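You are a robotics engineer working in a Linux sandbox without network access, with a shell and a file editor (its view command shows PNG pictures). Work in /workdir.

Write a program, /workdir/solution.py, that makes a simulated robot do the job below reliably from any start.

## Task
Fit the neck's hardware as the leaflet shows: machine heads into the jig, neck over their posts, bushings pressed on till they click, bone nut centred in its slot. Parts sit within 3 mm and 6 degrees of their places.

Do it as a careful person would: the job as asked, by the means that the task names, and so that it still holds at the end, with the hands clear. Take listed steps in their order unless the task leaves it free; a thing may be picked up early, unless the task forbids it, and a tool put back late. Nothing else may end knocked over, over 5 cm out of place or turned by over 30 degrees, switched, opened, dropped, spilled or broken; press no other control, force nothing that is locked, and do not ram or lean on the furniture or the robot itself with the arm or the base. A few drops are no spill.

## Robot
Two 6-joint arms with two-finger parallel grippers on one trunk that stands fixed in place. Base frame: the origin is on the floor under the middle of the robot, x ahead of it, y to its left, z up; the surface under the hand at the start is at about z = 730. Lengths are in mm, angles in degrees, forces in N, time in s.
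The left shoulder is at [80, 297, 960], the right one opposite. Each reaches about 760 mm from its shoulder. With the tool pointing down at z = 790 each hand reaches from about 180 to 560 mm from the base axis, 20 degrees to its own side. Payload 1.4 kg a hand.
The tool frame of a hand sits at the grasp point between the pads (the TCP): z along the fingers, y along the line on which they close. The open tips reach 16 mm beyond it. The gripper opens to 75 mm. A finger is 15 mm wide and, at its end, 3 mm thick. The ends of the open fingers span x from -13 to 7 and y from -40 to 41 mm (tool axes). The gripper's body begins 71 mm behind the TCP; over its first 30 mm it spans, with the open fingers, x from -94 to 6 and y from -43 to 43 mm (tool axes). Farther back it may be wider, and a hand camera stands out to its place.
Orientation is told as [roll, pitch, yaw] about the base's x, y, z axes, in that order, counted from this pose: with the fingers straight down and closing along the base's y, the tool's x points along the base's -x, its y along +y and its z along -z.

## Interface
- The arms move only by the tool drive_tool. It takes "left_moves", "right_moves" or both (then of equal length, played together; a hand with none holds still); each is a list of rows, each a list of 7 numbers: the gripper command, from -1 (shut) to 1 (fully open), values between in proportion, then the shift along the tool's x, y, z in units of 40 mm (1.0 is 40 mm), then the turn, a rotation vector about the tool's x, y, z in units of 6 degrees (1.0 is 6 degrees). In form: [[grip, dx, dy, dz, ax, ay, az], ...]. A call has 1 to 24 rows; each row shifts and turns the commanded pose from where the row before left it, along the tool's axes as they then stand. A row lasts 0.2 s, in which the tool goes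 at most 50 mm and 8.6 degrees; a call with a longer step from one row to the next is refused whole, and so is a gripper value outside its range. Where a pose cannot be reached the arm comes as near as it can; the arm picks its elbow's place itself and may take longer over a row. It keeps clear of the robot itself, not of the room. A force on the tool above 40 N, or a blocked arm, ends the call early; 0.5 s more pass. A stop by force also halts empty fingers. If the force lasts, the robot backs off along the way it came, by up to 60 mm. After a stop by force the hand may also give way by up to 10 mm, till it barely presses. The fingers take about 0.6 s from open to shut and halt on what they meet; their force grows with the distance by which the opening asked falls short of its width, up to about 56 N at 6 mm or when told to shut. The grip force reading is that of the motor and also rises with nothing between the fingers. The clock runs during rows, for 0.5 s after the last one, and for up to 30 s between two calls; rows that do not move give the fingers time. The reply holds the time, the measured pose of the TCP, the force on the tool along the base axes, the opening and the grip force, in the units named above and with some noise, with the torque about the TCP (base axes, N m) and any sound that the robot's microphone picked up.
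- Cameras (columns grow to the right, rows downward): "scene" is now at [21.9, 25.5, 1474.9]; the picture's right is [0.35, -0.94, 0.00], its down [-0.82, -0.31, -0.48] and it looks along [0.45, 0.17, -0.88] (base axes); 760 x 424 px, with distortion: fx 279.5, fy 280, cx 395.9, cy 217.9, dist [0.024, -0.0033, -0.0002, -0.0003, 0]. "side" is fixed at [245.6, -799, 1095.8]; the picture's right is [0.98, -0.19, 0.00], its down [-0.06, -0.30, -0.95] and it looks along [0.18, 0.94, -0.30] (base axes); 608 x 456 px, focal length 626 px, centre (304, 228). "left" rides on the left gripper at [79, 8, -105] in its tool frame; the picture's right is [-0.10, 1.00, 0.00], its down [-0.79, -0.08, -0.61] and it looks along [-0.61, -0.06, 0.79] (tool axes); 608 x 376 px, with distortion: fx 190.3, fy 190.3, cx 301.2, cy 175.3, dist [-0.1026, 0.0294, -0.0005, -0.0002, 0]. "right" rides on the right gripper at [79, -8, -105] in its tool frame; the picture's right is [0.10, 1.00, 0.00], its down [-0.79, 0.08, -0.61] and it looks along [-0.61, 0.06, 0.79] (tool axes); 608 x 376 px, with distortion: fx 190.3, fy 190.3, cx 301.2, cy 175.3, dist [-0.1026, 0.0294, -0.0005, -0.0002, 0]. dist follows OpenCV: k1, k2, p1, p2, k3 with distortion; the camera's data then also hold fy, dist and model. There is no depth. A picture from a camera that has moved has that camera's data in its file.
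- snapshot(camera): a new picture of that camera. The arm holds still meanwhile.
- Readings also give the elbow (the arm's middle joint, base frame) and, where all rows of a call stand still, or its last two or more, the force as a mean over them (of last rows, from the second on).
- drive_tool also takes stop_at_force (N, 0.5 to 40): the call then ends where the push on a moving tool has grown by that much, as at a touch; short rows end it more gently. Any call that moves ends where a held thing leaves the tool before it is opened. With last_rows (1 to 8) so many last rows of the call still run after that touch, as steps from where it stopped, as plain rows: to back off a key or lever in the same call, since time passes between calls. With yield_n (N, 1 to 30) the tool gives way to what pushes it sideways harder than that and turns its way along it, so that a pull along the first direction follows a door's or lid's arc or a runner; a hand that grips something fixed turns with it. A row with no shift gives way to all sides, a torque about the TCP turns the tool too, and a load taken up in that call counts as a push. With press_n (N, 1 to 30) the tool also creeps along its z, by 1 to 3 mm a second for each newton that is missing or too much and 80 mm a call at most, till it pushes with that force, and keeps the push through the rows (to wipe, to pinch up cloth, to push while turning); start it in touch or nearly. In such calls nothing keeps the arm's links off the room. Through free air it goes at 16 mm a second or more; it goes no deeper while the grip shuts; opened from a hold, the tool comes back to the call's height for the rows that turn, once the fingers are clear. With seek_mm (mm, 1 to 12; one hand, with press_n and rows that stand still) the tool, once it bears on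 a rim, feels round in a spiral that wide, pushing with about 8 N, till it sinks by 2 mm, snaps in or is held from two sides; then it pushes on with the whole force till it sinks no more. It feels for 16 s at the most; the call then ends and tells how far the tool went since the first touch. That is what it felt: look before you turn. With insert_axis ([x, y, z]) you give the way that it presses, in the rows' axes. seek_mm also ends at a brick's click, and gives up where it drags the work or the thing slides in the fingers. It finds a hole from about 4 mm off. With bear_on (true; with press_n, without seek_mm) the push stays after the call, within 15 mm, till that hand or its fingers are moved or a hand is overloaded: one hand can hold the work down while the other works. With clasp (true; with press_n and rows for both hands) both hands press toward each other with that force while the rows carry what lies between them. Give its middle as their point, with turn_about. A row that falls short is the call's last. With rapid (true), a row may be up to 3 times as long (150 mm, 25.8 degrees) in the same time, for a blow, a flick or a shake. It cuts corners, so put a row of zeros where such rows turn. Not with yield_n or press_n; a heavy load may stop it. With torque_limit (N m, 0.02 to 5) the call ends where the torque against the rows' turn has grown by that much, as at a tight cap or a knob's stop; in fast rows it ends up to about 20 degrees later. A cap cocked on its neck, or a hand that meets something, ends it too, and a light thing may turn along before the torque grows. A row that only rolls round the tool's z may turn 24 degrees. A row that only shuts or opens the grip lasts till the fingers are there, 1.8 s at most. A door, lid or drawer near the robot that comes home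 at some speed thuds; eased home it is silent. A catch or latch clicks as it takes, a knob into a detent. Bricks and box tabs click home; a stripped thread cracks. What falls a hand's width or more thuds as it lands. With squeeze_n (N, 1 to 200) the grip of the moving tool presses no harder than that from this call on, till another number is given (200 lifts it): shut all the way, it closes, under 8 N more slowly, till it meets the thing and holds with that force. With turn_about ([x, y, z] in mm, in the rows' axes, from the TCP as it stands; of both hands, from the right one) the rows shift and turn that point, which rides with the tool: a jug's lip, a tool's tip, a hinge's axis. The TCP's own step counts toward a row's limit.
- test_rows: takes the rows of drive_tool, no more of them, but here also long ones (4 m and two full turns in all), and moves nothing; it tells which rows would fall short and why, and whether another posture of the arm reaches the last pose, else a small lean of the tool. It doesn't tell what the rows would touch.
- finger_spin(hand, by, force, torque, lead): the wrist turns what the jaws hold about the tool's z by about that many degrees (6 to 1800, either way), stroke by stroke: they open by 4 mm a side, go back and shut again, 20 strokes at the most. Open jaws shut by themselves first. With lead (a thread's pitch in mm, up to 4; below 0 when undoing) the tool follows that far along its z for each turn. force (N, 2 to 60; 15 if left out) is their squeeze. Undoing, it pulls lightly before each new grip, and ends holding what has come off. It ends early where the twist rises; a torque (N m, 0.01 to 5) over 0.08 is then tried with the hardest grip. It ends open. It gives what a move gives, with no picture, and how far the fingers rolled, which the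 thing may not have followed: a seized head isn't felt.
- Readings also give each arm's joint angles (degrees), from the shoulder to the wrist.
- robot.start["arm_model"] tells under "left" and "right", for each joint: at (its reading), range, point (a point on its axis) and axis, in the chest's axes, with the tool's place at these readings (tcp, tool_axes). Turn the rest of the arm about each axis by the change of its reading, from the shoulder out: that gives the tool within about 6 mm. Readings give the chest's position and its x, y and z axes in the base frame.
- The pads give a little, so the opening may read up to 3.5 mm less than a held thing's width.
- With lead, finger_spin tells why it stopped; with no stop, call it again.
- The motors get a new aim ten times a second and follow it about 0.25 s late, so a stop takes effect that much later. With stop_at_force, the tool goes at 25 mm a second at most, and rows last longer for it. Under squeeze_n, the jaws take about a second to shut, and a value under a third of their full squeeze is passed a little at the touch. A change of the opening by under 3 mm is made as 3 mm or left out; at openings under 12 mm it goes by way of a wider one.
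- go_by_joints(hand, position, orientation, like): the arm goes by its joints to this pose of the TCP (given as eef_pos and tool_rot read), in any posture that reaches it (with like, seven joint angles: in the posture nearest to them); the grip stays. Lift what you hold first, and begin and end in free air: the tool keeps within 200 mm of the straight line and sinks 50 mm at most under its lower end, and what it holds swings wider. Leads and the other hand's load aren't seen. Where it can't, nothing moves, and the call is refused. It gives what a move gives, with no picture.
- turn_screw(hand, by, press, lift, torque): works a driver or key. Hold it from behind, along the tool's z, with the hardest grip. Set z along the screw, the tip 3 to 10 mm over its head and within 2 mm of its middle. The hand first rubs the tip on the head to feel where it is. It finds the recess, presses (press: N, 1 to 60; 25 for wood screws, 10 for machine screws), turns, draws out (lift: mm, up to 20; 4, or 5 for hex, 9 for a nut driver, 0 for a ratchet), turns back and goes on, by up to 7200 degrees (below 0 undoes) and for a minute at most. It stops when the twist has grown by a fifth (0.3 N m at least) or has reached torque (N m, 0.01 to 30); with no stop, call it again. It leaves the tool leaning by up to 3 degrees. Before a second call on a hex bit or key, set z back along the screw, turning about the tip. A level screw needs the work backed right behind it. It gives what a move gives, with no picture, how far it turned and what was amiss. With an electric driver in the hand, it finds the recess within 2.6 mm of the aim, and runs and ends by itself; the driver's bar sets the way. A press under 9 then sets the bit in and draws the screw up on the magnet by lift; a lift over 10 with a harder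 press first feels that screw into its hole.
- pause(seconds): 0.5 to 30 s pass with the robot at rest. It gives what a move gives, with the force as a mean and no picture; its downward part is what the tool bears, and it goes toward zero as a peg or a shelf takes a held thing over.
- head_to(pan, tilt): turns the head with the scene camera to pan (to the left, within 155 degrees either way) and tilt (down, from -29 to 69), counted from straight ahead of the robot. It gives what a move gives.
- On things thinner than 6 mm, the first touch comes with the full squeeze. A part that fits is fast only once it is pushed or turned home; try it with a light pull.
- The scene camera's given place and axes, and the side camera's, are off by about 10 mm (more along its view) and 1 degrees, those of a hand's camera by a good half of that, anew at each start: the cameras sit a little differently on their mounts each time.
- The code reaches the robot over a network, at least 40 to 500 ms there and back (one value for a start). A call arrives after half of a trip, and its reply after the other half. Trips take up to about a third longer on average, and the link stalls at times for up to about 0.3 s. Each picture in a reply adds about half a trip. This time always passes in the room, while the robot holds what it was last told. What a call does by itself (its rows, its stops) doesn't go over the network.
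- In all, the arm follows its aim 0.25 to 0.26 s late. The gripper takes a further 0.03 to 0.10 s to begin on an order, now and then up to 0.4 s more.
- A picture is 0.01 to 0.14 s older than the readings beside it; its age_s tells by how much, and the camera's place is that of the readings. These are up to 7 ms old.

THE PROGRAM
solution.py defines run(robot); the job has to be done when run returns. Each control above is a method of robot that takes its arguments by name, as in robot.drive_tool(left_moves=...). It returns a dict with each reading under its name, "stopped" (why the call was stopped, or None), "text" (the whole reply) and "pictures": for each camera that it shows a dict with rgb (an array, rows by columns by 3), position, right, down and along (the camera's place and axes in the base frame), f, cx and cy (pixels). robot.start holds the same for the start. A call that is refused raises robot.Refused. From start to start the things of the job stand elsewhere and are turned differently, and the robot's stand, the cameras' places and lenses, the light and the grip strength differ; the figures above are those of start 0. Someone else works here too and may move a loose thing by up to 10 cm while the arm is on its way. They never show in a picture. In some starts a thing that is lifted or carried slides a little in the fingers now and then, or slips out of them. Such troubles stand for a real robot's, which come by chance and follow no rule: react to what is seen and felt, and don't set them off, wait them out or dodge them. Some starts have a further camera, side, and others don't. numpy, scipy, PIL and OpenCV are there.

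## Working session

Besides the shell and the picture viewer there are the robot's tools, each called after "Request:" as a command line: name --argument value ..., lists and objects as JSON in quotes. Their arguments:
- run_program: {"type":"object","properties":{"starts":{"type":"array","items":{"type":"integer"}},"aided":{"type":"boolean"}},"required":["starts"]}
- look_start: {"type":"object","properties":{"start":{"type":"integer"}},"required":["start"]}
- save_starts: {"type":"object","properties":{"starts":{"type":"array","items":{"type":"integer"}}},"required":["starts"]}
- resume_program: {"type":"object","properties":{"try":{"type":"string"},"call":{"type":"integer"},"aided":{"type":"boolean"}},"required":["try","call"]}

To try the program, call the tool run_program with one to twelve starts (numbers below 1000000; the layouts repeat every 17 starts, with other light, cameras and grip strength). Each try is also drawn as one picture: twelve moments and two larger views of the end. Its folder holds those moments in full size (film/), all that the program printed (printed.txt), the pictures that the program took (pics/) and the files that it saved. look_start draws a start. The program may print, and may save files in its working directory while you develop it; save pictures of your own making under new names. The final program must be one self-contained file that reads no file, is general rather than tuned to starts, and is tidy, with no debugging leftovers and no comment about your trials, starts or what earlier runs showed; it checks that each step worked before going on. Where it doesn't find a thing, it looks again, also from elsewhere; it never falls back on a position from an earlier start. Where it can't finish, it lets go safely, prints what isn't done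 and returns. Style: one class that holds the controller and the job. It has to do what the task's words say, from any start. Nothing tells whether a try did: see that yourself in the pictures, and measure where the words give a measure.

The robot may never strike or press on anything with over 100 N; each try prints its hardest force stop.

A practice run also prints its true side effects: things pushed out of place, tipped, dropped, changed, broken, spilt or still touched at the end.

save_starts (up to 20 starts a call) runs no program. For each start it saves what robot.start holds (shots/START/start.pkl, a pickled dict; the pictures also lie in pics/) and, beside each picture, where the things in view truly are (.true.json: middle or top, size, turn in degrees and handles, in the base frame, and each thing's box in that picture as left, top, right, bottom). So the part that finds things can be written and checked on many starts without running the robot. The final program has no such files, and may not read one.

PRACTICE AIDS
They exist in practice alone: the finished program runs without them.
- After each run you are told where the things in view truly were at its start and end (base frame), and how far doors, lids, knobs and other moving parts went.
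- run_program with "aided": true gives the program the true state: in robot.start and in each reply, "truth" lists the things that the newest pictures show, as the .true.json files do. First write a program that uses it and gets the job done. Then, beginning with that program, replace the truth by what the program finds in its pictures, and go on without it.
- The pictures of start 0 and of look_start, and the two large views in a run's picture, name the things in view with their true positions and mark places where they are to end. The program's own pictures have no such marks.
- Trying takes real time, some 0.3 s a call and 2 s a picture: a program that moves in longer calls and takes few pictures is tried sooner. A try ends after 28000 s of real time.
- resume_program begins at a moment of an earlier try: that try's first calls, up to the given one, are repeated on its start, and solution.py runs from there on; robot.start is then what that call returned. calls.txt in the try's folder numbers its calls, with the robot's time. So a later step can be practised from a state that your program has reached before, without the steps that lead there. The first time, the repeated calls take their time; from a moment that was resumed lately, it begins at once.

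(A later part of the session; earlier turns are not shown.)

```bash
cd /workdir && cat src/d_state.py
```

```text
# ------------------------------------------------------------------ the controller and the job

JOINTS = [0, 1, 3, 4, 5, 6]
STIFFNESS = np.array([80, 80, 80, 10, 10, 10]) * 1000.0   # N mm per radian
FRICTION = np.array([0.42, 0.45, 0.9, 0.9, 0.8, 0.75]) * DEG   # by how much each joint trails
FRICTION_BY_REACH = np.array([0, 0.0023, 0, 0, 0, 0]) * DEG
LEAD_GUESS = np.r_[np.zeros(9), 0.9, np.ones(6)]
LEAD_DOUBT = np.r_[np.full(6, 0.12 * DEG), np.ones(3), 0.8, np.full(6, 0.25)]
LEAD_DRIFT = np.r_[np.full(6, 0.05 * DEG), np.ones(3), 0.1, np.full(6, 0.04)]
LOAD = 9   # the place of the load among the unknowns of the lead
KICK_YIELD = 0.4   # the share of a one-row kick beyond its friction that a wrist joint follows
STRAIGHTEST_ELBOW = 25 * DEG
TRAVEL_HEIGHT = 100.0
EASY_POSTURE = np.array([0, 35, 95, 45, 90, 0]) * DEG
WANDER = spread(1.2, 0.25)   # what the model of an arm's errors leaves unexplained
LYING = spread((1, 1, 0), (0, 0, 1))   # the ways in which a thing slides on a level top


class Job:
    """The robot, what is known of it and of the things, and the steps of the job."""

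    def __init__(self, robot):
        self.robot = robot
        self.reply = robot.start
        self.nodes, self.clicks = [], 0
        self.cover = np.zeros((0, 0))
        self.hands = [self.new_hand(name) for name in ("left", "right")]
        self.head_camera = self.new_node("scene", None, flat(), np.zeros(6))
        self.board = self.new_node("board", None, flat(), np.zeros(6), board_shape())
        self.jig = self.new_node("jig", self.board, flat(), np.zeros(6), jig_shape())
        self.neck, self.nut = self.new_part(NECK), self.new_part(NUT)
        self.heads, self.bushings = ([self.new_part(sort) for _ in range(6)] for sort in (HEAD, BUSHING))
        self.parts = self.heads + [self.neck] + self.bushings + [self.nut]
        self.stands, self.watcher, self.neck_rest, self.jig_rest = [], None, None, None

    # ---- what is known: a tree of frames with a joint covariance

    def new_node(self, name, parent, local, sigma, form=None):
        size = len(self.cover)
        node = SimpleNamespace(name=name, parent=parent, local=local, form=form, errors=None, found=False,
                               slot=slice(size, size + len(sigma)), number=len(self.nodes))
        self.cover = np.pad(self.cover, (0, len(sigma)))
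        self.cover[node.slot, node.slot] = np.diag(sigma ** 2)
        self.nodes.append(node)
        return node

    def new_part(self, sort):
        part = self.new_node(sort.name, self.board, flat(), np.zeros(6), sort.forms[0])
        part.kind, part.seat, part.clicked = sort, None, False
        return part

    @property
    def things(self):
        """The things whose places are known."""
        return [node for node in self.nodes if node.found]

    def new_hand(self, name):
        """An arm's unknowns: local error, base error, and each joint's offset, scale and flex."""
        start = self.robot.start
        model, chest = start["arm_model"][name], np.array(start["chest position"])
        sigma = np.r_[WANDER, spread(9, 0.5), np.repeat([2.2, 0.8, 1.0], 6) * DEG]
        hand = self.new_node(name, None, None, sigma)
        hand.errors = np.zeros(len(sigma))
        hand.zero, hand.limits = (np.array(model[key])[JOINTS] * DEG for key in ("at", "range"))
        hand.pivots, hand.axes = np.array(model["point"])[JOINTS] + chest, np.array(model["axis"])[JOINTS]
        hand.axes /= np.linalg.norm(hand.axes, axis=1, keepdims=True)
        hand.home = pose(model["tcp"] + chest, Rotation.from_matrix(np.array(model["tool_axes"]).T).as_matrix())
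        hand.q, hand.aim = self.joints_read(hand), self.pose_read(hand)
        hand.lead, hand.lead_cover = LEAD_GUESS.copy(), np.diag(LEAD_DOUBT ** 2)
        hand.kick, hand.grip = np.full((2, 6), 1.2 * DEG), 1.0
        mount = invert(hand.aim) @ camera_pose(start["pictures"][name])
        hand.eye, hand.camera = mount[:3, 3], self.new_node(name, hand, mount, spread((4, 4, 8), 0.5))
        return hand

    def place(self, node):
        if node is None:
            return np.eye(4)
        if node.errors is not None:
            return self.true_tool(node, node.q)[0]
        return self.place(node.parent) @ node.local

    def slack(self, node):
        """How a frame moves, along its own axes, with each of the unknowns."""
        out = np.zeros((6, len(self.cover)))
        if node is None:
            return out
        if node.errors is not None:
            place, jacobian, terms = self.true_tool(node, node.q)
            world = np.hstack([np.eye(6), adjoint(pose(-place[:3, 3])), *(jacobian * terms[:, None])])
            out[:, node.slot] = np.kron(np.eye(2), place[:3, :3].T) @ world
            return out
        out[:, node.slot] = np.eye(6)
        return out + adjoint(invert(node.local)) @ self.slack(node.parent)

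    def between(self, frame, node):
        """Pose of a node in another's frame, and how it changes with the unknowns."""
        seen = invert(self.place(frame)) @ self.place(node)
        return seen, self.slack(node) - adjoint(invert(seen)) @ self.slack(frame)

    def learn(self, sense, prior, change, weight):
        """Takes in a change that was found, with this weight, in what `sense` makes of the unknowns."""
        link = self.cover @ sense.T
        step = link @ np.linalg.solve(prior, change)
        self.cover -= link @ np.linalg.solve(np.eye(len(prior)) + weight @ prior, weight) @ link.T
        self.cover = (self.cover + self.cover.T) / 2
        for node in self.nodes:
            if node.errors is not None:
                node.errors = node.errors + step[node.slot]
            else:
                node.local = node.local @ twist(step[node.slot])

    def attach(self, node, parent):
        """From now on a thing moves with another."""
        node.local, sense = self.between(parent, node)
        node.parent = parent
        change = np.eye(len(self.cover))
        change[node.slot] = sense
        self.cover = change @ self.cover @ change.T

    def doubt(self, node, sigma, frame=np.eye(4)):
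        """Allows that a thing has moved by about this much, told in a frame on it."""
        self.cover[node.slot, node.slot] += adjoint(frame) * sigma ** 2 @ adjoint(frame).T

    @staticmethod
    def pinch(part):
        """The frame on a held part that lies between the pads, with y along the line on which they close."""
        tool = invert(part.local)
        return flat(*carry(tool, part.kind.pad), np.arctan2(-tool[0, 1], tool[1, 1]) / DEG)

    def square_up(self, part):
        """The closing pads bring a light part into the middle between them and in line with them."""
        frame = flat(*part.kind.hold, yaw_of(self.pinch(part)))
        if part is self.nut:
            frame = flat(*part.kind.hold)
        seen = part.local @ frame
        across = ALONG * np.sign(seen[1, 1])
        part.local = pose(seen[:3, 3] * [1, 0, 1], turn(np.cross(seen[:3, 1], across)) @ seen[:3, :3]) @ invert(frame)
        change = np.eye(len(self.cover))
        change[part.slot, part.slot] = adjoint(frame) * (part.kind.give > 0.2) @ adjoint(invert(frame))
        self.cover = change @ self.cover @ change.T

    def loosen(self, thing, shift):
        """Allows that a thing has moved by about this many mm, in the ways that are open to it."""
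        size = np.ptp(thing.form.points, axis=0).max()
        angle = shift * min(2.5, 160 / size)
        if thing.parent.errors is not None:
            self.doubt(thing, spread(shift, angle) * thing.kind.give, self.pinch(thing))
            if thing is self.neck:
                self.doubt(thing, spread(0, (0, 2 * shift, 0)), flat(z=13))
        else:
            lying = thing.parent is self.board and lean_of(thing.local) < 1
            self.doubt(thing, spread(shift, angle) * (LYING > 0 if lying else 1), pose(thing.form.points.mean(0)))

    def suppose(self, node, parent, local, sigma):
        """Forgets where a thing was, and takes it to be about here."""
        node.parent, node.local = parent, local
        self.cover[node.slot] = self.cover[:, node.slot] = 0
        self.doubt(node, sigma)

    # ---- seeing

    def view(self, camera, lens=None):
        """A picture, good for as long as the camera stays where it is."""
        lens = lens or self.robot.snapshot(camera=camera.name)["pictures"][camera.name]
        hand = camera.parent
        if hand is not None:
            if np.linalg.norm(carry(self.pose_read(hand), hand.eye) - lens["position"]) > 0.55:
                self.take(self.robot.pause(seconds=0.5))   # the arm has crept on since it was read
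            hand.eye = carry(invert(self.pose_read(hand)), lens["position"])
        image = cv2.GaussianBlur(lens["rgb"].astype("f4"), (0, 0), 0.6)
        return SimpleNamespace(camera=camera, lens=lens, image=image)

    def scene(self, camera):
        solid = [(thing.form, thing) for thing in self.things]
        solid += [(gripper_shape(self.opening(hand), 1.0), hand) for hand in self.hands]
        back = invert(self.place(camera))
        return [(form, back @ self.place(node)) for form, node in solid]

    def match(self, view, nodes, edges=None):
        """Lays the edges of some things on a picture. Tells for each the share of edges found."""
        start, senses = zip(*(self.between(view.camera, node) for node in nodes))
        sense, count = np.vstack(senses), 6 * len(nodes)
        sizes = [min(np.abs(node.form.corners).max(), 300) if node.form else 40 for node in nodes]
        floor = np.concatenate([spread(0.1, 0.1 / size / DEG) for size in sizes])
        prior = sense @ self.cover @ sense.T + np.diag(floor ** 2)
        # Each thing has one more unknown: how far its bright faces bleed into dark ones.
        stiff = np.eye(count + len(nodes)) / 0.2 ** 2
        stiff[:count, :count] = np.linalg.inv(prior)
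        found = np.zeros(len(stiff))
        others = [] if edges else [item for item, thing in zip(self.scene(view.camera), self.things + self.hands)
                                   if all(thing is not node for node in nodes)]

        def gather(shown=None):
            places = [place @ twist(found[6 * i:6 * i + 6]) for i, place in enumerate(start)]
            if shown is None:
                scene = others + [(node.form, place) for node, place in zip(nodes, places)]
                shown = [edges(place) if edges else showing_edges(view.lens, node.form, place, scene)
                         for node, place in zip(nodes, places)]
            parts = [edge_motion(view.lens, place, *part[:2]) for place, part in zip(places, shown)]
            owner = np.repeat(np.arange(len(nodes)), [len(part[0]) for part in parts])
            pixels, normals, lengths, own = (np.concatenate(column) for column in zip(*parts))
            motion = (own[:, :, None] * np.eye(len(nodes))[owner][:, None, :, None]).reshape(len(own), 2, count)
            return shown, owner, pixels, normals, lengths, motion, np.vstack([part[2] for part in shown])

        shown, owner, pixels, normals, lengths, motion, steps = gather()
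        result = SimpleNamespace(share=np.zeros(len(nodes)), length=np.zeros(len(nodes)), lesson=None)
        if len(owner) < 8:
            return result
        values, vectors = np.linalg.eigh(prior)
        root = vectors * np.sqrt(np.maximum(values, 0))
        if np.percentile(np.linalg.norm(motion @ root, axis=(1, 2)), 80) > 2.0:
            found[:count] = root @ best_shift(view.image, pixels, normals, steps, motion @ root)
            shown = None
        for reach, afresh in ((4, False), (3, False), (2.5, True), (2, False), (2, False)):
            shown, owner, pixels, normals, lengths, motion, steps = gather(None if afresh else shown)
            if len(owner) < 8:
                return result
            offsets, clear = edge_offsets(view.image, pixels, normals, steps, reach)
            bleed = -np.clip(steps.mean(1) / 120, -1, 1)[:, None] * np.eye(len(nodes))[owner]
            rows = np.c_[np.einsum("ni,nik->nk", normals, motion), bleed]
            offsets += rows[:, :count] @ found[:count]
            trust = np.minimum(lengths, 5) / 5 / (0.5 ** 2 + 0.3 ** 2 * (motion[:, :, 0::6] ** 2 + motion[:, :, 1::6] ** 2).sum((1, 2)))
            for _ in range(3):
                weights = trust * clear / (1 + ((offsets - rows @ found) / (0.28 * reach)) ** 2)
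                weight = rows.T @ (rows * weights[:, None])
                found = np.linalg.solve(stiff + weight, rows.T @ (weights * offsets))
        hits = clear * (np.abs(offsets - rows @ found) < 1.0)
        lengths = lengths * np.minimum(np.linalg.norm(steps, axis=1) / 150, 1)
        result.length = np.bincount(owner, lengths, len(nodes))
        result.share = np.bincount(owner, hits * lengths, len(nodes)) / (result.length + 1e-6)
        weight = weight[:count, :count] - weight[:count, count:] @ np.linalg.solve(
            (weight + stiff)[count:, count:], weight[count:, :count])
        result.surprise = np.sqrt(found[:count] @ stiff[:count, :count] @ found[:count])
        result.lesson = sense, prior, found[:count], weight
        result.pixels, result.hits = pixels, hits
        return result

    def track(self, view, *things, play=4.0):
        """Finds things where they are expected, else within some play. Tells for each whether it shows."""
        result = self.match(view, things)
        weak = [thing for thing, share, length in zip(things, result.share, result.length)
                if share < 0.6 and length > 20 and thing is not self.board]
        if weak:
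            cover = self.cover.copy()
            for thing in weak:
                self.loosen(thing, play)
            second = self.match(view, things)
            gain = second.share * second.length / np.maximum(second.length, result.length + 1e-6) - result.share
            if gain.sum() > 0.25:
                result = second
            else:
                self.cover = cover
        view.missed = [thing for thing, share, length in zip(things, result.share, result.length)
                       if share < 0.25 and length > 250]
        if result.share @ result.length < max(0.4 * result.length.sum(), 12):
            return np.zeros(len(things), bool)
        self.learn(*result.lesson)
        return result.share > 0.4

    def look(self, hand):
        """Takes a picture with a hand's camera, and finds the big things in it."""
        view = self.view(hand.camera)
        self.track(view, *[thing for thing in (self.board, self.jig, self.neck) if thing.found])
        for thing in view.missed:
            if thing is not self.board and self.neck.seat is None:
                thing.found = False
                raise RuntimeError("the %s is not where it was" % thing.name)
        return view

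    def calibrate_camera(self, hand, view):
        """Finds how a camera sits on its hand from the outline of the fingers."""
        opening = self.opening(hand)
        result = self.match(view, [hand], lambda place: finger_edges(view.lens, place, opening))
        if result.share[0] > 0.5:
            self.learn(*result.lesson)
```

```bash
cd /workdir && cat src/e_motion.py src/f_find.py
```

```text
    # ---- the arms: readings and kinematics

    def pose_read(self, hand):
        axes = Rotation.from_euler("xyz", self.reply[hand.name + "_tool_rot"], degrees=True).as_matrix()
        return pose(self.reply[hand.name + "_eef_pos"], axes @ attitude(0, 0))

    def joints_read(self, hand):
        """The joint readings, refined by the finer reading of the tool's place."""
        q = np.array(self.reply[hand.name + "_joint angles"])[JOINTS] * DEG
        place, jacobian = self.nominal_tool(hand, q)
        weigh = 0.035 * DEG / spread(0.1, 0.1)
        rows, error = jacobian * weigh[:, None], gap(self.pose_read(hand), place) * weigh
        return q + np.linalg.solve(rows.T @ rows + np.eye(6), rows.T @ error)

    def opening(self, hand):
        return self.reply[hand.name + "_gripper_width"]

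    @staticmethod
    def nominal_tool(hand, q):
        """The tool's pose as the robot reads it at these joint angles, and its Jacobian."""
        place, ways, pivots = pose(q[..., :3] * 0), [], []
        for axis, pivot, angle in zip(hand.axes, hand.pivots, np.moveaxis(q - hand.zero, -1, 0)):
            ways.append(place[..., :3, :3] @ axis)
            pivots.append(carry(place, pivot))
            axes = turn(angle[..., None] * axis)
            place = place @ pose(pivot - axes @ pivot, axes)
        place = place @ hand.home
        columns = np.concatenate([np.cross(ways, place[..., :3, 3] - pivots), ways], -1)
        return place, np.moveaxis(columns, 0, -1)

    def true_tool(self, hand, q):
        """The tool's pose with the arm's errors, its Jacobian, and the terms of the joints' errors."""
        levers = self.nominal_tool(hand, q)[1][..., 2, :] / 400
        terms = np.stack([np.ones_like(q), q - EASY_POSTURE, levers], -2)
        place, jacobian = self.nominal_tool(hand, q + (terms * hand.errors[12:].reshape(3, 6)).sum(-2))
        place = twist(hand.errors[6:12]) @ place
        place = pose(place[..., :3, 3] + hand.errors[:3], turn(hand.errors[3:6]) @ place[..., :3, :3])
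        return place, jacobian, terms

    def solve(self, hand, goal, q=None):
        """Joint angles for poses, well inside their limits, and by how much they miss them."""
        if q is None:
            way = goal[..., :3, 3] - hand.pivots[0]
            q = np.zeros(goal.shape[:-2] + (6,)) + EASY_POSTURE
            heading = np.arctan2(way[..., 1], way[..., 0])
            q[..., 0] = heading * hand.axes[0, 2]
            q[..., 5] = wrap(heading / DEG - yaw_of(goal) + 180) * DEG * hand.axes[0, 2]
        low, high = (hand.limits + np.array([5, -5]) * DEG).T
        low[2] = STRAIGHTEST_ELBOW
        weigh = spread(1, 200 / DEG)
        q = np.clip(q, low, high)
        for _ in range(8):
            place, jacobian, _ = self.true_tool(hand, q)
            error, rows = (gap(goal, place) * weigh)[..., None], jacobian * weigh[:, None]
            miss = np.linalg.norm(error[..., 0], axis=-1)
            if miss.max() < 0.02:
                break
            step, free = np.zeros(q.shape), np.ones(q.shape)
            for _ in range(2):
                part = rows * free[..., None, :]
                normal = part.swapaxes(-1, -2) @ part + np.eye(6) * (1 + 20 * miss[..., None, None])
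                step += np.linalg.solve(normal, part.swapaxes(-1, -2) @ (error - rows @ step[..., None]))[..., 0]
                free = (q + step > low) & (q + step < high)
                step = np.clip(step, low - q, high - q)
            q = q + step / np.maximum(1, np.abs(step).max(-1, keepdims=True) / 0.7)
        return q, miss

    def point_jacobian(self, hand, point):
        """How a point of the tool moves and turns with the joints."""
        place, jacobian, _ = self.true_tool(hand, hand.q)
        return adjoint(pose(-place[:3, :3] @ point)) @ jacobian

    def lead_terms(self, hand, q, way):
        """A joint's command has to lead it by these terms times the unknowns in hand.lead.

        They stand for each joint's offset, an offset of the aim, the load, and each joint's friction."""
        jacobian = self.nominal_tool(hand, q)[1]
        friction = FRICTION + FRICTION_BY_REACH * np.abs(jacobian[2])
        return np.c_[np.eye(6), np.linalg.inv(jacobian)[:, :3], jacobian[2] / STIFFNESS,
                     np.diag(way * friction)]

    def lead(self, hand, q, way=0.0):
        """The command that leaves the arm at q, after its joints have moved this way."""
        return q + self.lead_terms(hand, q, way) @ hand.lead

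    # ---- the arms: moving

    def take(self, reply):
        """Takes in new readings. What is known of an arm's local errors fades as it moves."""
        self.reply = reply
        self.clicks += any(line.startswith("heard") and ("snap" in line or "click" in line)
                           for line in reply["text"].splitlines())
        for hand in self.hands:
            before, hand.q = hand.q, self.joints_read(hand)
            travel = np.linalg.norm((hand.q - before) * [450, 450, 350, 240, 240, 100])
            if travel < 0.5:
                continue
            keep, local = np.exp(-(travel + 3) / 100), slice(hand.slot.start, hand.slot.start + 6)
            hand.errors[:6] *= keep
            self.cover[local] *= keep
            self.cover[:, local] *= keep
            self.cover[local, local] += np.diag(WANDER ** 2 * (1 - keep ** 2))
            hand.lead_cover += np.diag(LEAD_DRIFT ** 2 * travel / 300)

    def rows_to(self, hand, goal, aim, longest=1.0):
        """Rows of drive_tool from one commanded pose to another."""
        whole = untwist(invert(aim) @ goal)
        count = 1 + int(max(np.linalg.norm(whole[:3]) / 48, np.linalg.norm(whole[3:]) / 8.3 / DEG) / longest)
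        rows = []
        for left in range(count, 0, -1):
            step = untwist(invert(aim) @ goal) / left
            aim = aim @ twist(step)
            rows.append([hand.grip] + (step / spread(40, 6)).tolist())
        return rows

    def command(self, hand, path, rapid=False):
        """Plays joint commands, about one a row. Tells whether all of them ran."""
        rows = []
        for goal in self.nominal_tool(hand, np.clip(path, *hand.limits.T))[0]:
            rows += self.rows_to(hand, goal, hand.aim, 3 if rapid else 1)
            hand.aim = goal
        for first in range(0, len(rows), 24):
            self.take(self.robot.drive_tool(rapid=rapid, **{hand.name + "_moves": rows[first:first + 24]}))
            if self.reply["stopped"] or "out of reach" in self.reply["text"]:
                self.take_aim(hand)
                return False
        return True

    def take_aim(self, hand):
        """Sets the commanded pose to the present one, so that it is known again."""
        hand.aim = self.pose_read(hand)
        try:
            self.take(self.robot.go_by_joints(hand=hand.name, position=self.reply[hand.name + "_eef_pos"],
                                              orientation=self.reply[hand.name + "_tool_rot"]))
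        except self.robot.Refused:
            hand.lead_cover[6:9, 6:9] += np.eye(3) * 3.0 ** 2

    def follow(self, hand, path, in_free_air=True):
        """Goes through joint postures and ends at rest. Learns from where the arm ends."""
        commands, way, run, last = [], np.zeros(6), np.zeros(6), hand.q
        for q in path:
            change = np.where(np.abs(q - last) > 0.12 * DEG, q - last, 0)
            run = np.where(change * way < 0, 0, run) + np.abs(change)
            way, last = np.where(change != 0, np.sign(change), way), last + change
            commands.append(self.lead(hand, q, way))
        if not self.command(hand, commands + commands[-1:] * 3 + [self.lead(hand, path[-1])]) and in_free_air:
            raise RuntimeError("the %s arm was stopped: %s" % (hand.name, self.reply["stopped"]))
        short, terms = path[-1] - hand.q, self.lead_terms(hand, path[-1], way)
        moved = (run > 0.8 * DEG) & (np.abs(short) < 2.5 * DEG) & in_free_air
        noise = (np.eye(6) * (0.14 * DEG) ** 2 + terms[:, 6:9] @ terms[:, 6:9].T * 0.7 ** 2)[moved][:, moved]
        link = hand.lead_cover @ terms[moved].T
        gain = link @ np.linalg.inv(terms[moved] @ link + noise)
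        hand.lead += gain @ short[moved]
        hand.lead_cover -= gain @ link.T

    def line(self, hand, q, goal, step):
        """Joint postures along a straight way from a posture to a pose, slower at the ends."""
        start, end = self.true_tool(hand, q)[0], self.solve(hand, goal)[0]
        way = gap(self.true_tool(hand, end)[0], start)
        count = 2 + int(max(np.linalg.norm(way[:3]) / step, np.abs(end - q).max() / (0.25 * step * DEG)))
        share = (1 - np.cos(np.arange(1, count + 1) / count * np.pi))[:, None] / 2
        guess = q + (end - q) * share
        axes = (turn(way[3:] * share) @ start[:3, :3] if np.abs(end - q)[5] < 60 * DEG
                else self.true_tool(hand, guess)[0][:, :3, :3])
        return list(self.solve(hand, pose(start[:3, 3] + way[:3] * share, axes), guess)[0][:-1]) + [end]

    def move(self, hand, *goals, step=25.0):
        path = [hand.q]
        for goal in goals:
            path += self.line(hand, path[-1], goal, step)
        self.follow(hand, path[1:])

    def rise(self, hand, height):
        self.move(hand, flat(z=height) @ self.place(hand), step=6.0)

    def travel(self, hand, goal):
        """Goes to a pose, high enough to pass over everything on the board."""
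        stops = [self.place(hand), goal]
        if np.abs(gap(*stops)[[0, 1, 5]] / [30, 30, 0.3]).max() < 1:
            return self.move(hand, goal, step=15.0)
        lacks = [self.place(self.board)[2, 3] + TRAVEL_HEIGHT - stop[2, 3] for stop in stops]
        return self.move(hand, *[flat(z=lack) @ stop for lack, stop in zip(lacks, stops) if lack > 3], goal)

    def park(self, hand):
        goal = pose(hand.pivots[0] * [0, 1.4, 1] + [330, 0, 10], attitude(hand.pivots[0][1] / 15, 0))
        if np.linalg.norm(gap(goal, self.place(hand))[:3]) > 40:
            self.travel(hand, goal)

    def over(self, hand, goal, height):
        """The pose from which the shoulder alone lowers the hand by this much to a goal."""
        q = self.solve(hand, goal)[0]
        q[1] += height / self.true_tool(hand, q)[1][2, 1]
        return self.true_tool(hand, q)[0]

    def steer(self, hand, goal, point):
        """Turns of the shoulder and the wrist that give a point of the tool its place and yaw in a goal."""
        now, used, change = self.place(hand), [1, 3, 4, 5], np.zeros(6)
        jacobian = self.point_jacobian(hand, point)[[0, 1, 2, 5]]
        error = gap(goal @ pose(point), now @ pose(point))[[0, 1, 2, 5]]
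        for _ in range(3):
            change[used] += np.linalg.solve(jacobian[:, used], error)
            error = gap(goal @ pose(point), self.true_tool(hand, hand.q + change)[0] @ pose(point))[[0, 1, 2, 5]]
        return change

    def trim(self, hand, goal, point, tolerance):
        """Nudges the wrist till the shoulder's arc leads a point of the tool to its goal.

        Tells how far off it was at first, in mm."""
        offs = []
        for _ in range(8):
            change = self.steer(hand, goal, point) * [0, 0, 0, 1, 1, 1]
            effect = np.linalg.norm(self.point_jacobian(hand, point)[:2], axis=0)
            off = np.abs(change) * np.maximum(effect, 30)
            offs.append(np.linalg.norm(off))
            if off.max() < tolerance:
                break
            way, before = np.sign(change) * (off > 0.7 * tolerance), hand.q
            side = (way > 0).astype(int), np.arange(6)
            kick = way * (hand.kick[side] + np.minimum(np.abs(change), 2 * DEG) / KICK_YIELD)
            if not self.command(hand, self.lead(hand, hand.q) + np.outer([1, 0, 0], kick)):
                raise RuntimeError("the %s wrist was stopped" % hand.name)
            short = way * (np.clip(change, -2 * DEG, 2 * DEG) - (hand.q - before))
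            share = 0.6 / (1 + np.abs(change) / (0.5 * DEG))
            hand.kick[side] = np.clip(hand.kick[side] + share * short / KICK_YIELD, 0.5 * DEG, 2.5 * DEG)
        return offs[0]

    def lower(self, hand, goal, point, beyond=0.0, in_free_air=True):
        """Lowers a point of the tool to its height in a goal by the shoulder, then straight on down."""
        change = self.steer(hand, goal, point) * [0, 1, 0, 0, 0, 0]
        count = 2 + int(abs(change[1]) / (0.4 * DEG))
        path = [hand.q + change * share for share in np.arange(1, count + 1) / count]
        if beyond:
            path += self.line(hand, path[-1], flat(z=-beyond) @ self.true_tool(hand, path[-1])[0], 4.0)
        self.follow(hand, path, in_free_air)

    def push(self, hand, point, force):
        """Presses straight down with a point of the tool, so briefly that the arm does not count as blocked."""
        strain = -force * self.point_jacobian(hand, point)[2] / STIFFNESS
        rest = self.lead(hand, hand.q)
        strain += self.lead(hand, hand.q, np.sign(strain) * np.minimum(np.abs(strain) / DEG, 1)) - rest
        self.command(hand, rest + np.outer([0.2, 0.4, 0.6, 1, 1, 0.6, 0.3, 0, 0], strain), rapid=True)

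    def set_fingers(self, hand, opening):
        hand.grip = float(np.clip(opening / 37.5 - 1, -1, 1))
        self.take(self.robot.drive_tool(**{hand.name + "_moves": [[hand.grip] + [0.0] * 6] * 3}))

    # ---- finding things

    def find_lost(self):
        """Finds every thing whose place is not known: at first all of them, later what has moved."""
        if not (self.neck.found and self.jig.found):
            self.overview()
        small = [part for part in self.parts if part is not self.neck]
        if self.jig_rest is None:
            self.search(small)
            self.neck_rest, self.jig_rest = self.neck.local, self.jig.local
            self.stands = [(stand_shape(part.name), part.local) for part in self.parts if part.kind is not HEAD]
        for part in small:
            if not part.found:
                self.search([part], self.between(self.board, part)[0][:3, 3])

    def overview(self):
        """Finds the board, the neck and the jig with the head's camera."""
        for hand in self.hands:
            self.park(hand)
        sought = [thing for thing in (self.board, self.neck, self.jig) if not thing.found]
        for direction in (None, (15, 58), (-15, 58), (0, 45), (40, 50), (-40, 50)):
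            if direction:
                self.take(self.robot.head_to(pan=direction[0], tilt=direction[1]))
            view = self.view(self.head_camera)
            self.suppose(self.head_camera, None, camera_pose(view.lens), spread((10, 10, 15), 1.0))
            if self.find_big_things(view):
                return
            for thing in sought:
                thing.found = False
        raise RuntimeError("the board, the jig or the neck is not to be seen")

    def find_big_things(self, view):
        first = not self.board.found
        if first:
            level = flat(450, 0, TABLE_HEIGHT + BOARD_THICKNESS)
            felt = felt_in(view, invert(self.place(view.camera)) @ level)
            if felt is None:
                return False
            self.suppose(self.board, None, level @ felt, spread((5, 5, 3), (0.05, 0.05, 0.5)))
            self.board.found = True
        else:
            self.track(view, self.board)
        for thing, height, top in ((self.neck, NECK_BLOCKS, 19), (self.jig, 0, 12)):
            if thing.found:
                continue
            frame = self.between(view.camera, self.board)[0] @ flat(z=height + top)
            yaws = np.add.outer((0, 180), np.arange(-30, 31, 1.5)).ravel()
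            taken = [self.between(self.board, other)[0] for other in (self.neck, self.jig) if other.found]
            places = [place for _, _, place in
                      sightings(view, frame, (340, 500), 4.0, yaws, RED, [stamp(thing.form, flat(), 4.0, 12)])
                      if not first or all(abs(carry(invert(other) @ place, (0, 250, 0))[0]) > 50 for other in taken)]
            if not places:
                return False
            fallen = thing is self.neck and not first
            self.suppose(thing, self.board, flat(z=height) @ places[0], np.zeros(6))
            self.doubt(thing, spread((4, 6, 8 if fallen else 0.3), (2, 3, 1) if fallen else (0.03, 0.03, 1)), flat(y=250))
            thing.found = True
        self.track(view, self.neck, self.jig)
        if first:
            for thing in (self.neck, self.jig):
                self.attach(thing, None)
            self.doubt(self.board, LYING * [10, 10, 0, 0, 0, 1.5])
            for thing in (self.neck, self.jig):
                self.attach(thing, self.board)
            self.track(view, self.board)
        return (self.match(view, [self.board, self.jig, self.neck]).share > (0.75, 0.65, 0.55)).all()

    def look_down_at(self, point, hands=None, distance=120.0):
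        """Brings a camera over a point of the board, as nearly straight over it as the arms allow."""
        poses = holding(carry(self.place(self.board), point), (0, 0, distance), LEVEL_GRIPS)
        hand, goal = self.easiest(hands or self.hands, poses, ((TILTS + 5) / 20) ** 2)
        if hand is None:
            return None
        self.make_way(hand)
        hand.grip = 1.0
        self.travel(hand, goal)
        return self.look(hand)

    def search(self, parts, near=None):
        """Looks over the board from one place after another till these parts are all found."""
        stations = [(-30, y, 0) for y in (-320, -190, -60, 70)]
        stations += [(x, y, 0) for x in (-110, 70) for y in (-390, -260, -130, 0, 130, 260)]
        if near is not None:
            stations = [(*near[:2], 0)] + sorted(stations, key=lambda at: np.linalg.norm(at - near))
        for station in stations:
            sought = [part for part in parts if not part.found]
            view = self.look_down_at(station) if sought else None
            if view is not None:
                for sort in (HEAD, BUSHING, NUT):
                    self.find_parts(view, [part for part in sought if part.kind is sort], station, near is None)
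        for part in parts:
            if not part.found:
                raise RuntimeError("a %s is not to be found" % part.name)

    def find_parts(self, view, parts, station, as_laid_out):
        """Finds as many of these parts of one kind as show in a picture round a point of the board."""
        if not parts:
            return
        sort, tried, dismissed = parts[0].kind, [], []
        level = flat(*station[:2], sort.level + STAND_HEIGHT * (as_laid_out and sort is not HEAD))
        stamps = [stamp(form, flat(), 1.5, 6) for form in sort.forms]
        eye = self.between(self.board, view.camera)[0]
        yaws = np.arange(0, sort.yaw_range, 7.5) - 90 * (sort is NUT)
        for score, number, seen in sightings(view, invert(eye) @ level, (150, 150), 1.5, yaws, sort.tint, stamps):
            if not parts or len(tried) > 7 or score < sort.likeness:
                break
            points = carry(level @ seen, sort.forms[number].points)
            middle = points.mean(0)
            if (sum(np.linalg.norm(middle - at) < 12 for at in tried) > 1
                    or any(np.linalg.norm(middle - at) < 8 for at in dismissed)):
                continue
            others = [thing for thing in self.things[1:] if as_laid_out or thing.name not in ("jig", "neck")]
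            hidden = cast(self.scene(view.camera)[-2:], np.zeros(3), carry(invert(eye), points))[0] < 1
            if hidden.mean() > 0.05 or heights(self.on_board(others), points)[0].max() > -20:
                dismissed.append(middle)
                continue
            tried.append(middle)
            if self.choose(view, parts[0], self.guesses(parts[0], level @ seen, eye[:3, 3], as_laid_out)):
                parts = parts[1:]

    def on_board(self, things):
        """Things as shapes with their poses in the board's frame."""
        return [(thing.form, self.between(self.board, thing)[0]) for thing in things]

    def obstacles(self, ignored):
        return self.stands + self.on_board(thing for thing in self.things if thing is not ignored)

    def guesses(self, part, seen, eye, as_laid_out):
        """The ways in which a part may lie whose top shows at a pose: (shape, pose, sigma)."""
        sort, ray = part.kind, seen[:3, 3] - eye
        upright = seen @ flat(z=-sort.level)
        if as_laid_out and sort is not HEAD:
            return [(sort.forms[0], upright, spread((2.5, 2.5, 0.1), (0.5, 0.5, 4 * (sort is NUT))))]
        obstacles, underside = self.obstacles(part), sort.forms[0].skin[sort.forms[0].skin[:, 2] < 7.5]
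        ground = heights(obstacles, carry(upright, underside))[0]
        leans, sigma = [np.zeros(3)], spread((2.5, 2.5, 0.2), (0.2, 0.2, 5 * (sort is not BUSHING)))
        if sort is HEAD and np.ptp(ground) > 2:
            axis = np.cross((ground - ground.mean()) @ (carry(upright, underside - underside.mean(0)) - upright[:3, 3]), UP)
            leans, sigma = np.outer((0, 10, 20), axis / (np.linalg.norm(axis) + 1e-9) * DEG), spread((3, 3, 2), 5)
        found = []
        for lean in leans:
            place = pose(upright[:3, 3], turn(lean) @ upright[:3, :3])
            points = carry(place, underside)
            rise = (heights(obstacles, points)[0] - points[:, 2]).max()
            found += [(form, pose(ray * rise / ray[2]) @ place, sigma) for form in sort.forms]
        return found

    def choose(self, view, part, guesses):
        """Takes the guess that fits a picture best as a part's place, if it fits well enough."""
        def tried(form, place, sigma):
            part.form = form
            self.suppose(part, self.board, place, np.zeros(6))
            self.doubt(part, sigma, pose(form.points.mean(0)))
            return self.match(view, [part])
        results = [tried(*guess) for guess in guesses]
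        best = int(np.argmax([result.share[0] * (result.length[0] > 20) for result in results]))
        part.found = results[best].share[0] > part.kind.share and results[best].length[0] > 20
        if part.found:
            self.learn(*tried(*guesses[best]).lesson)
            part.found = not (part is self.nut and self.like_a_fret(part))
        return part.found

    def like_a_fret(self, part):
        seen = self.between(self.neck, part)[0]
        return abs(seen[0, 3]) < 30 and seen[1, 3] > 105 and abs(seen[0, 0]) > 0.97
```

```bash
cd /workdir && cat src/g_plan.py
```

```text
    # ---- planning

    def effort(self, hand, poses):
        """How hard each pose is for an arm; infinite out of its reach."""
        cost = np.full(poses.shape[:-2], np.inf)
        near = np.linalg.norm((poses[..., :3, 3] - hand.pivots[0])[..., :2], axis=-1) < 680
        if near.any():
            q, miss = self.solve(hand, poses[near])
            q = q / DEG
            cost[near] = np.where(miss < 0.5, (np.maximum(65 - q[:, 2], 0) / 13) ** 2 + ((q[:, 4] - 90) / 40) ** 2
                                  + (q[:, 5] / 75) ** 2 + ((q[:, 1] - 30) / 50) ** 2, np.inf)
        return cost

    def in_reach(self, hand, *goals):
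        """Asks the robot whether a hand can go to these poses, each of them from above."""
        aim, rows = hand.aim, []
        for stop in (flat(z=height) @ goal for goal in goals for height in (60, 0, 60)):
            stop = self.nominal_tool(hand, self.solve(hand, stop)[0])[0]
            rows.append([hand.grip] + (untwist(invert(aim) @ stop) / spread(40, 6)).tolist())
            aim = stop
        try:
            return "robot's body" not in self.robot.test_rows(**{hand.name + "_moves": rows})["text"]
        except self.robot.Refused:
            return True

    def easiest(self, hands, poses, awkward):
        """The hand and the one of these poses that go best together, or twice None."""
        for index in cheapest(np.array([self.effort(hand, poses) for hand in hands]) + awkward):
            if self.in_reach(hands[index[0]], poses[index[1:]]):
                return hands[index[0]], poses[index[1:]]
        return None, None

    def clashes(self, part, poses):
        """For each tool pose at a part, whether the open hand would meet another thing."""
        gripper, hit = gripper_shape(part.kind.opening, with_camera=True), np.zeros(len(poses), bool)
        for thing in self.things:
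            seen = invert(poses) @ self.place(thing)
            if thing is part or not len(poses):
                continue
            points = thing.form.points[np.linalg.norm(carry(seen[0], thing.form.points), axis=1) < 170]
            if len(points) and thing is not self.board:
                hit |= (distance(gripper, carry(seen, points[::1 + len(points) // 250])) < 2.5).any(-1)
            if len(points) or thing is self.board:
                hit |= (distance(thing.form, carry(invert(seen), gripper.corners)) < 0.5).any(-1)
        return hit

    def free_spots(self, part, keep_clear):
        """Places on the felt to put a part down at, each with the yaws at which it fits there."""
        cell, half = 3.0, np.array(BOARD_HALF) + 45
        x, y = (np.arange(-size, size, cell) for size in half)
        bare = np.abs(heights(self.obstacles(part) + keep_clear, grid_of(x, y))[0]) < 1
        room = cv2.distanceTransform(bare.astype("u1"), cv2.DIST_L2, 5) * cell
        footprints = carry(flat(yaw=YAWS), part.form.corners)[..., :2]
        for row in np.arange(-330, 331, 45.0):
            spots = grid_of(np.arange(-150, 151, 10.0), np.array([row]))[0]
            cells = ((spots[:, None, None, :2] + footprints + half) / cell + 0.5).astype(int)
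            fits = room[cells[..., 1], cells[..., 0]].min(-1) > 14
            best = np.argmax(fits.sum(1) - np.abs(carry(self.place(self.board), spots)[:, 0] - 380) / 15)
            if fits[best].any():
                yield flat(*spots[best]), fits[best]

    def plan(self, part, base, seat, keep_clear=None):
        """The next carry of a part on its way to a seat on a base: hand, grip, and base and pose to end at.

        With shapes to keep clear, or if it does not stand level, it goes to a free place on the felt."""
        sort, hands = part.kind, self.hands[:1] if part is self.neck else self.hands

        def efforts(frame):
            """By the part's turn at this pose, hand, grip's yaw and grip's tilt."""
            plain = np.array([self.effort(hand, frame @ sort.grips) for hand in hands])
            return np.array([np.roll(plain, -k, 1) for k in range(len(YAWS))])

        start = efforts(self.place(part))[0] / 2 + sort.awkward / 3
        able = np.isfinite(start).any(0)
        able[able] = ~self.clashes(part, self.place(part) @ sort.grips[able])
        start[:, ~able] = np.inf
        final = efforts(self.place(base) @ seat) + sort.awkward
        final[~sort.turns] = np.inf
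        aside = keep_clear or part is not self.neck and lean_of(self.between(self.board, part)[0]) > 4
        targets, costs = [(base, seat)], [start + final + (np.inf if aside else 0)]
        if costs[0].min() > RELAY_COST + 1 and part is not self.neck:
            for spot, fits in self.free_spots(part, keep_clear or []):
                there = efforts(self.place(self.board) @ spot) / 2 + sort.awkward / 3
                onward = np.where(fits, np.minimum((there + final.min(0)).min((1, 2, 3)), 50), np.inf)
                targets.append((self.board, spot))
                costs.append(start + there + onward[:, None, None, None] + RELAY_COST)
        for target, k, h, *g in cheapest(np.array(costs)):
            frame, local = targets[target][0], targets[target][1] @ flat(yaw=YAWS[k])
            grip = sort.grips[tuple(g)]
            end = self.place(frame) @ local @ grip
            if not (target and self.clashes(part, end[None])[0]) and self.in_reach(hands[h], self.place(part) @ grip, end):
                return hands[h], grip, frame, local
        raise RuntimeError("no way to carry a %s" % part.name)
```

```bash
cd /workdir && cat src/h_job.py
```

```text
    # ---- carrying parts

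    def other(self, hand):
        return self.hands[hand is self.hands[0]]

    def make_way(self, hand):
        if self.other(hand) is not self.watcher:
            self.park(self.other(hand))

    def see(self, hand, part, base=None):
        """Looks for a part with a hand's camera, and with the other's if that one watches."""
        view = self.look(hand)
        if self.watcher:
            self.look(self.watcher)
        if base is not None and base.name == HEAD.name:
            self.track(view, base, play=0.5)
        big = part is self.neck or part is self.jig
        hidden = part is self.nut and part.parent is hand
        return big or hidden or self.track(view, part)[0] or self.track(view, part, play=9.0)[0]

    def expect(self, hand, part):
        if not self.see(hand, part):
            part.found = False
            raise RuntimeError("a %s is not where it was" % part.name)

    def holds(self, hand, part):
        return part.kind.width[0] < self.opening(hand) < part.kind.width[1]

    def watch_held(self, hand, part, shift, base=None):
        self.loosen(part, shift)
        if not (self.holds(hand, part) and self.see(hand, part, base)):
            raise RuntimeError("a %s is not in the fingers as it should be" % part.name)

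    def reach_for(self, hand, thing, grip, pad, opening, depth):
        """Brings the open fingers round a thing, looking again on the way."""
        self.make_way(hand)
        hand.grip = opening / 37.5 - 1
        self.travel(hand, flat(z=55) @ self.place(thing) @ grip)
        self.expect(hand, thing)
        allowance = 0.0
        for _ in range(4):
            self.move(hand, self.over(hand, self.place(thing) @ grip, 18), step=12.0)
            self.expect(hand, thing)
            goal = self.place(thing) @ grip
            if self.solve(hand, goal)[1] > 1:
                break
            self.trim(hand, goal, pad, 0.7)
            for _ in range(2):
                self.lower(hand, flat(z=allowance) @ goal, pad)
                too_low = gap(goal, self.place(hand))[2]
                if too_low > -depth:
                    break
            if abs(too_low) < depth:
                return
            allowance += np.clip(0.6 * too_low, -1, 2)
        raise RuntimeError("the fingers do not get round a %s" % thing.name)

    def pick(self, hand, part, grip):
        sort = part.kind
        self.reach_for(hand, part, grip, sort.pad, sort.opening, sort.depth)
        base, part.seat = part.parent, None
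        self.attach(part, hand)
        hand.lead[LOAD] += sort.weight
        hand.lead_cover[LOAD, LOAD] += (0.1 * sort.weight) ** 2
        self.set_fingers(hand, 0)
        if not self.holds(hand, part):
            part.found = False
            self.release(hand, part, base)
            raise RuntimeError("the fingers did not close on a %s" % part.name)
        if part is not self.neck:
            self.square_up(part)
        self.loosen(part, 0.6)
        self.rise(hand, 20)
        self.watch_held(hand, part, 0.2)

    def release(self, hand, part, base):
        self.attach(part, base)
        hand.lead[LOAD] -= part.kind.weight
        self.set_fingers(hand, part.kind.opening)
        self.rise(hand, 25)

    def lay(self, hand, part, spot):
        """Puts a held part down at a place on the board."""
        def goal(height):
            return self.place(self.board) @ flat(z=height) @ spot @ invert(part.local)

        self.travel(hand, goal(25))
        self.loosen(part, 0.3)
        self.see(hand, part)
        self.move(hand, self.over(hand, goal(0), 8), step=8.0)
        self.lower(hand, goal(-1), part.local[:3, 3], 3.0, False)
        self.release(hand, part, self.board)
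        self.suppose(part, self.board, flat(*(part.local - spot)[:2, 3]) @ spot, spread(0.2, 0.1))
        self.loosen(part, 1.5)

    def put(self, hand, part, base, seat):
        """Lowers a held part into a seat, trying a little aside where it does not go in, and lets go."""
        sort = part.kind

        def goal(height, aside=(0, 0)):
            shift = flat(yaw=yaw_of(self.pinch(part))) @ flat(*aside)
            return self.place(base) @ seat @ flat(*shift[:2, 3], height) @ invert(part.local)

        self.travel(hand, goal(sort.entry + 25))
        self.watch_held(hand, part, 0.3, base)
        for aside in (ASIDES[:6, ::-1] * 0.6 if part is self.nut else ASIDES) * sort.aim:
            if self.solve(hand, goal(sort.entry))[1] > 1:
                break
            self.move(hand, self.over(hand, goal(sort.entry, aside), 7), step=6.0)
            for _ in range(3):
                self.watch_held(hand, part, 0.1, base)
                if self.trim(hand, goal(sort.entry, aside), part.local[:3, 3], sort.aim) < sort.recheck:
                    break
            self.lower(hand, goal(sort.entry - 3, aside), part.local[:3, 3], sort.entry + 1, False)
            self.loosen(self.jig, 0.3)
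            if (invert(seat) @ self.between(base, part)[0])[2, 3] < sort.home and self.holds(hand, part):
                return self.release(hand, part, base)
            self.rise(hand, 15)
            self.loosen(part, 0.5)
        raise RuntimeError("a %s does not go into its place" % part.name)

    def sits(self, part, seat):
        off = np.abs(untwist(invert(seat) @ part.local))
        return (off < spread(2.2, 1.0 if part is self.neck else 5.0)).all()

    def carry_on(self, part, base, seat, keep_clear=None):
        """One carry of a part toward a seat. Tells whether the part sits there now."""
        hand, grip, frame, local = self.plan(part, base, seat, keep_clear)
        if part is self.neck:
            self.watcher = self.other(hand)
        self.pick(hand, part, grip)
        if frame is self.board:
            self.lay(hand, part, local)
            return False
        self.put(hand, part, frame, local)
        if part.kind is not BUSHING:
            self.doubt(part, spread(0.7, 0.2 if part is self.neck else 1.5))
            self.expect(hand, part)
            if not self.sits(part, local):
                return False
        part.seat = local
        self.suppose(part, frame, local, SEATED[part.name])
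        return True

    # ---- mishaps

    def set_down(self, hand, part):
        """Gets rid of a held part: the neck goes back where it lay, another onto the free felt."""
        spots = np.array([self.neck_rest] if part is self.neck else
                         [spot @ flat(yaw=yaw) for spot, fits in self.free_spots(part, []) for yaw in YAWS[fits]])
        goals = self.place(self.board) @ spots @ invert(part.local)
        ways = np.linalg.norm(gap(goals, self.place(hand)) / spread(300, 120), axis=1)
        index = next((i for i, in cheapest(self.effort(hand, goals) + ways)
                      if not self.clashes(part, goals[i:i + 1])[0]), None)
        if index is not None:
            return self.lay(hand, part, spots[index])
        spot = pose(spots[ways.argmin(), :3, 3], self.between(self.board, part)[0][:3, :3])
        self.lay(hand, part, flat(z=spot[2, 3] - carry(spot, part.form.corners)[:, 2].min()) @ spot)
        part.found = False

    def empty_hands(self):
        self.watcher = None
        for part in self.parts:
            hand = part.parent
            if hand.errors is not None and self.opening(hand) > part.kind.width[0]:
                self.set_down(hand, part)
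            elif hand.errors is not None:
                part.found = False
                self.release(hand, part, self.board)

    def persist(self, step):
        """Repeats a step till it tells that it is done. Clears up after mishaps and finds what they lost."""
        trouble = "it does not stay in its place"
        for _ in range(TRIES):
            try:
                self.empty_hands()
                self.find_lost()
                if step():
                    return
            except RuntimeError as error:
                trouble = error
        raise RuntimeError(trouble)

    # ---- the job

    def survey(self):
        for hand in self.hands:
            self.calibrate_camera(hand, self.view(hand.camera, self.robot.start["pictures"][hand.name]))
        for hand in self.hands:
            self.take_aim(hand)
        self.persist(lambda: True)

    def draw_jig_near(self):
        """Pulls the jig by a pocket as far as its far pockets need to come into reach."""
        far = carry(self.place(self.jig), [(POST_ROW, y, 0) for y in (-POST_PITCH, 0, POST_PITCH)])
        lack = np.min([np.linalg.norm((far - hand.pivots[0])[:, :2], axis=1) for hand in self.hands], 0).max() - EASY_REACH
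        way = min(lack, MOST_PULL + (self.jig.local - self.jig_rest)[0, 3])
        if way < 12:
            return True
        swept = [(self.jig.form, self.jig.local @ flat(x=-share * way)) for share in (0.5, 1.0, 1.2)]
        for head in self.heads:
            if heights(swept, carry(self.between(self.board, head)[0], head.form.corners))[0].max() > 0:
                return self.carry_on(head, self.jig, next(seat for form, seat in HEAD_SEATS if form is head.form), swept)
        hand, goal = self.easiest(self.hands, self.place(self.jig) @ JIG_GRIPS, 0.0)
        if hand is None:
            raise RuntimeError("the jig is out of reach")
        self.reach_for(hand, self.jig, invert(self.place(self.jig)) @ goal, FINGER_CORNER, POST_PITCH, 2.0)
        self.set_fingers(hand, 0)
        start, pull = self.place(hand), 0.0
        try:
            while self.opening(hand) > 20 and pull < way + 50 and gap(start, self.place(hand))[0] < way - 4:
                pull += way - gap(start, self.place(hand))[0]
                self.follow(hand, self.line(hand, hand.q, flat(-pull, 0, -2) @ start, 6.0), False)
        finally:
            moved = gap(self.place(hand), start)
            self.jig.local = flat(*moved[:2]) @ self.jig.local @ flat(yaw=moved[0] / 530 / DEG)
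            self.doubt(self.jig, LYING * [3, 3, 0, 0, 0, 1.5])
            self.command(hand, [self.lead(hand, hand.q)] * 2)
            self.set_fingers(hand, POST_PITCH)
            self.rise(hand, 40)
        self.look(hand)
        return False

    def fit_head(self):
        """One step toward filling the jig's pockets. Tells whether all heads are seen to sit in them."""
        loose = [head for head in self.heads if head.seat is None]
        if loose:
            form, seat = next((form, seat) for form, seat in HEAD_SEATS
                              if not any(head.seat is not None and np.allclose(head.seat, seat) for head in self.heads))
            fitting = [head for head in loose if head.form is form]
            if not fitting:
                for head in loose:
                    head.found = False
                raise RuntimeError("the machine heads are not three of each hand")
            return self.carry_on(min(fitting, key=lambda head: (
                abs(self.between(self.jig, head)[0][0, 3]) > 50, abs(wrap(yaw_of(head.local) - yaw_of(seat))))), self.jig, seat)

    def fit_heads(self):
        while any(head.seat is None for head in self.heads):
            self.persist(self.fit_head)

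    def fit_neck(self):
        """Checks the heads from above with the right hand, which stays to watch the neck go over their posts."""
        view = self.look_down_at(carry(self.between(self.board, self.jig)[0], (-20, -30, 40)), self.hands[1:], 130.0)
        if view is not None and abs(self.between(self.jig, self.neck)[0][0, 3]) > 80:
            for head in self.heads:
                head.found = self.track(view, head)[0]
                if not (head.found and self.sits(head, head.seat)):
                    head.seat = None
        if any(head.seat is None for head in self.heads):
            self.fit_heads()
            return False
        return self.carry_on(self.neck, self.jig, NECK_SEAT)

    def press(self, bushing):
        """Presses a bushing's flange with the corners of both fingers, one on each side of the post."""
        def goal(axes):
            return holding(carry(self.place(bushing), (0, 0, 10)), FINGER_CORNER, axes)

        hand, first = self.easiest(self.hands, goal(LEVEL_GRIPS), np.where(TILTS > 5, (TILTS - 12) / 12, np.inf) ** 2)
        if hand is None:
            raise RuntimeError("a bushing is out of reach")
        axes, clicks = first[:3, :3], self.clicks
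        self.make_way(hand)
        hand.grip = PRESS_OPENING / 37.5 - 1
        self.travel(hand, flat(z=35) @ first)
        self.look(hand)
        for force in PRESS_FORCES:
            self.move(hand, self.over(hand, goal(axes), 16), step=12.0)
            self.look(hand)
            self.trim(hand, goal(axes), FINGER_CORNER, 0.6)
            self.lower(hand, goal(axes), FINGER_CORNER, 3.0, False)
            if gap(self.place(hand), goal(axes))[2] < 7.5:
                self.push(hand, FINGER_CORNER, force)
            self.rise(hand, 22)
            self.loosen(self.jig, 0.5)
            bushing.clicked = self.clicks > clicks
            if bushing.clicked:
                return True
        raise RuntimeError("a bushing does not click")

    def fit_bushing(self, head):
        """One step toward a pressed bushing on a head's post. Tells whether it has clicked."""
        bushing = next((part for part in self.bushings if part.parent is head and part.seat is not None), None)
        if bushing is None:
            bushing = min((part for part in self.bushings if part.seat is None),
                          key=lambda part: np.linalg.norm(self.between(head, part)[0][:3, 3]))
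            if not self.carry_on(bushing, head, BUSHING_SEAT):
                return False
        return bushing.clicked or self.press(bushing)

    def work(self):
        if self.jig_rest is None:
            self.survey()
        if all(head.seat is None for head in self.heads):
            self.persist(self.draw_jig_near)
        self.fit_heads()
        if self.neck.seat is None:
            self.persist(self.fit_neck)
            for head in self.heads:
                self.doubt(head, SEATED[HEAD.name])
        for head in sorted(self.heads, key=lambda head: -head.local[0, 3]):
            self.persist(lambda: self.fit_bushing(head))
        if self.nut.seat is None:
            self.persist(lambda: self.carry_on(self.nut, self.neck, NUT_SEAT))

    def finish(self):
        """Lets go of everything, takes the hands away, and prints what is not done."""
        for step in (self.empty_hands, self.empty_hands, *(lambda hand=hand: self.park(hand) for hand in self.hands)):
            try:
                step()
            except RuntimeError as trouble:
                print("While clearing away:", trouble)
        for part in self.parts:
            if part.seat is None or part.kind is BUSHING and not part.clicked:
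                print("Not done: a %s is not fitted." % part.name)


def run(robot):
    job = Job(robot)
    try:
        job.work()
    except RuntimeError as trouble:
        print("Giving up:", trouble)
    job.finish()
```

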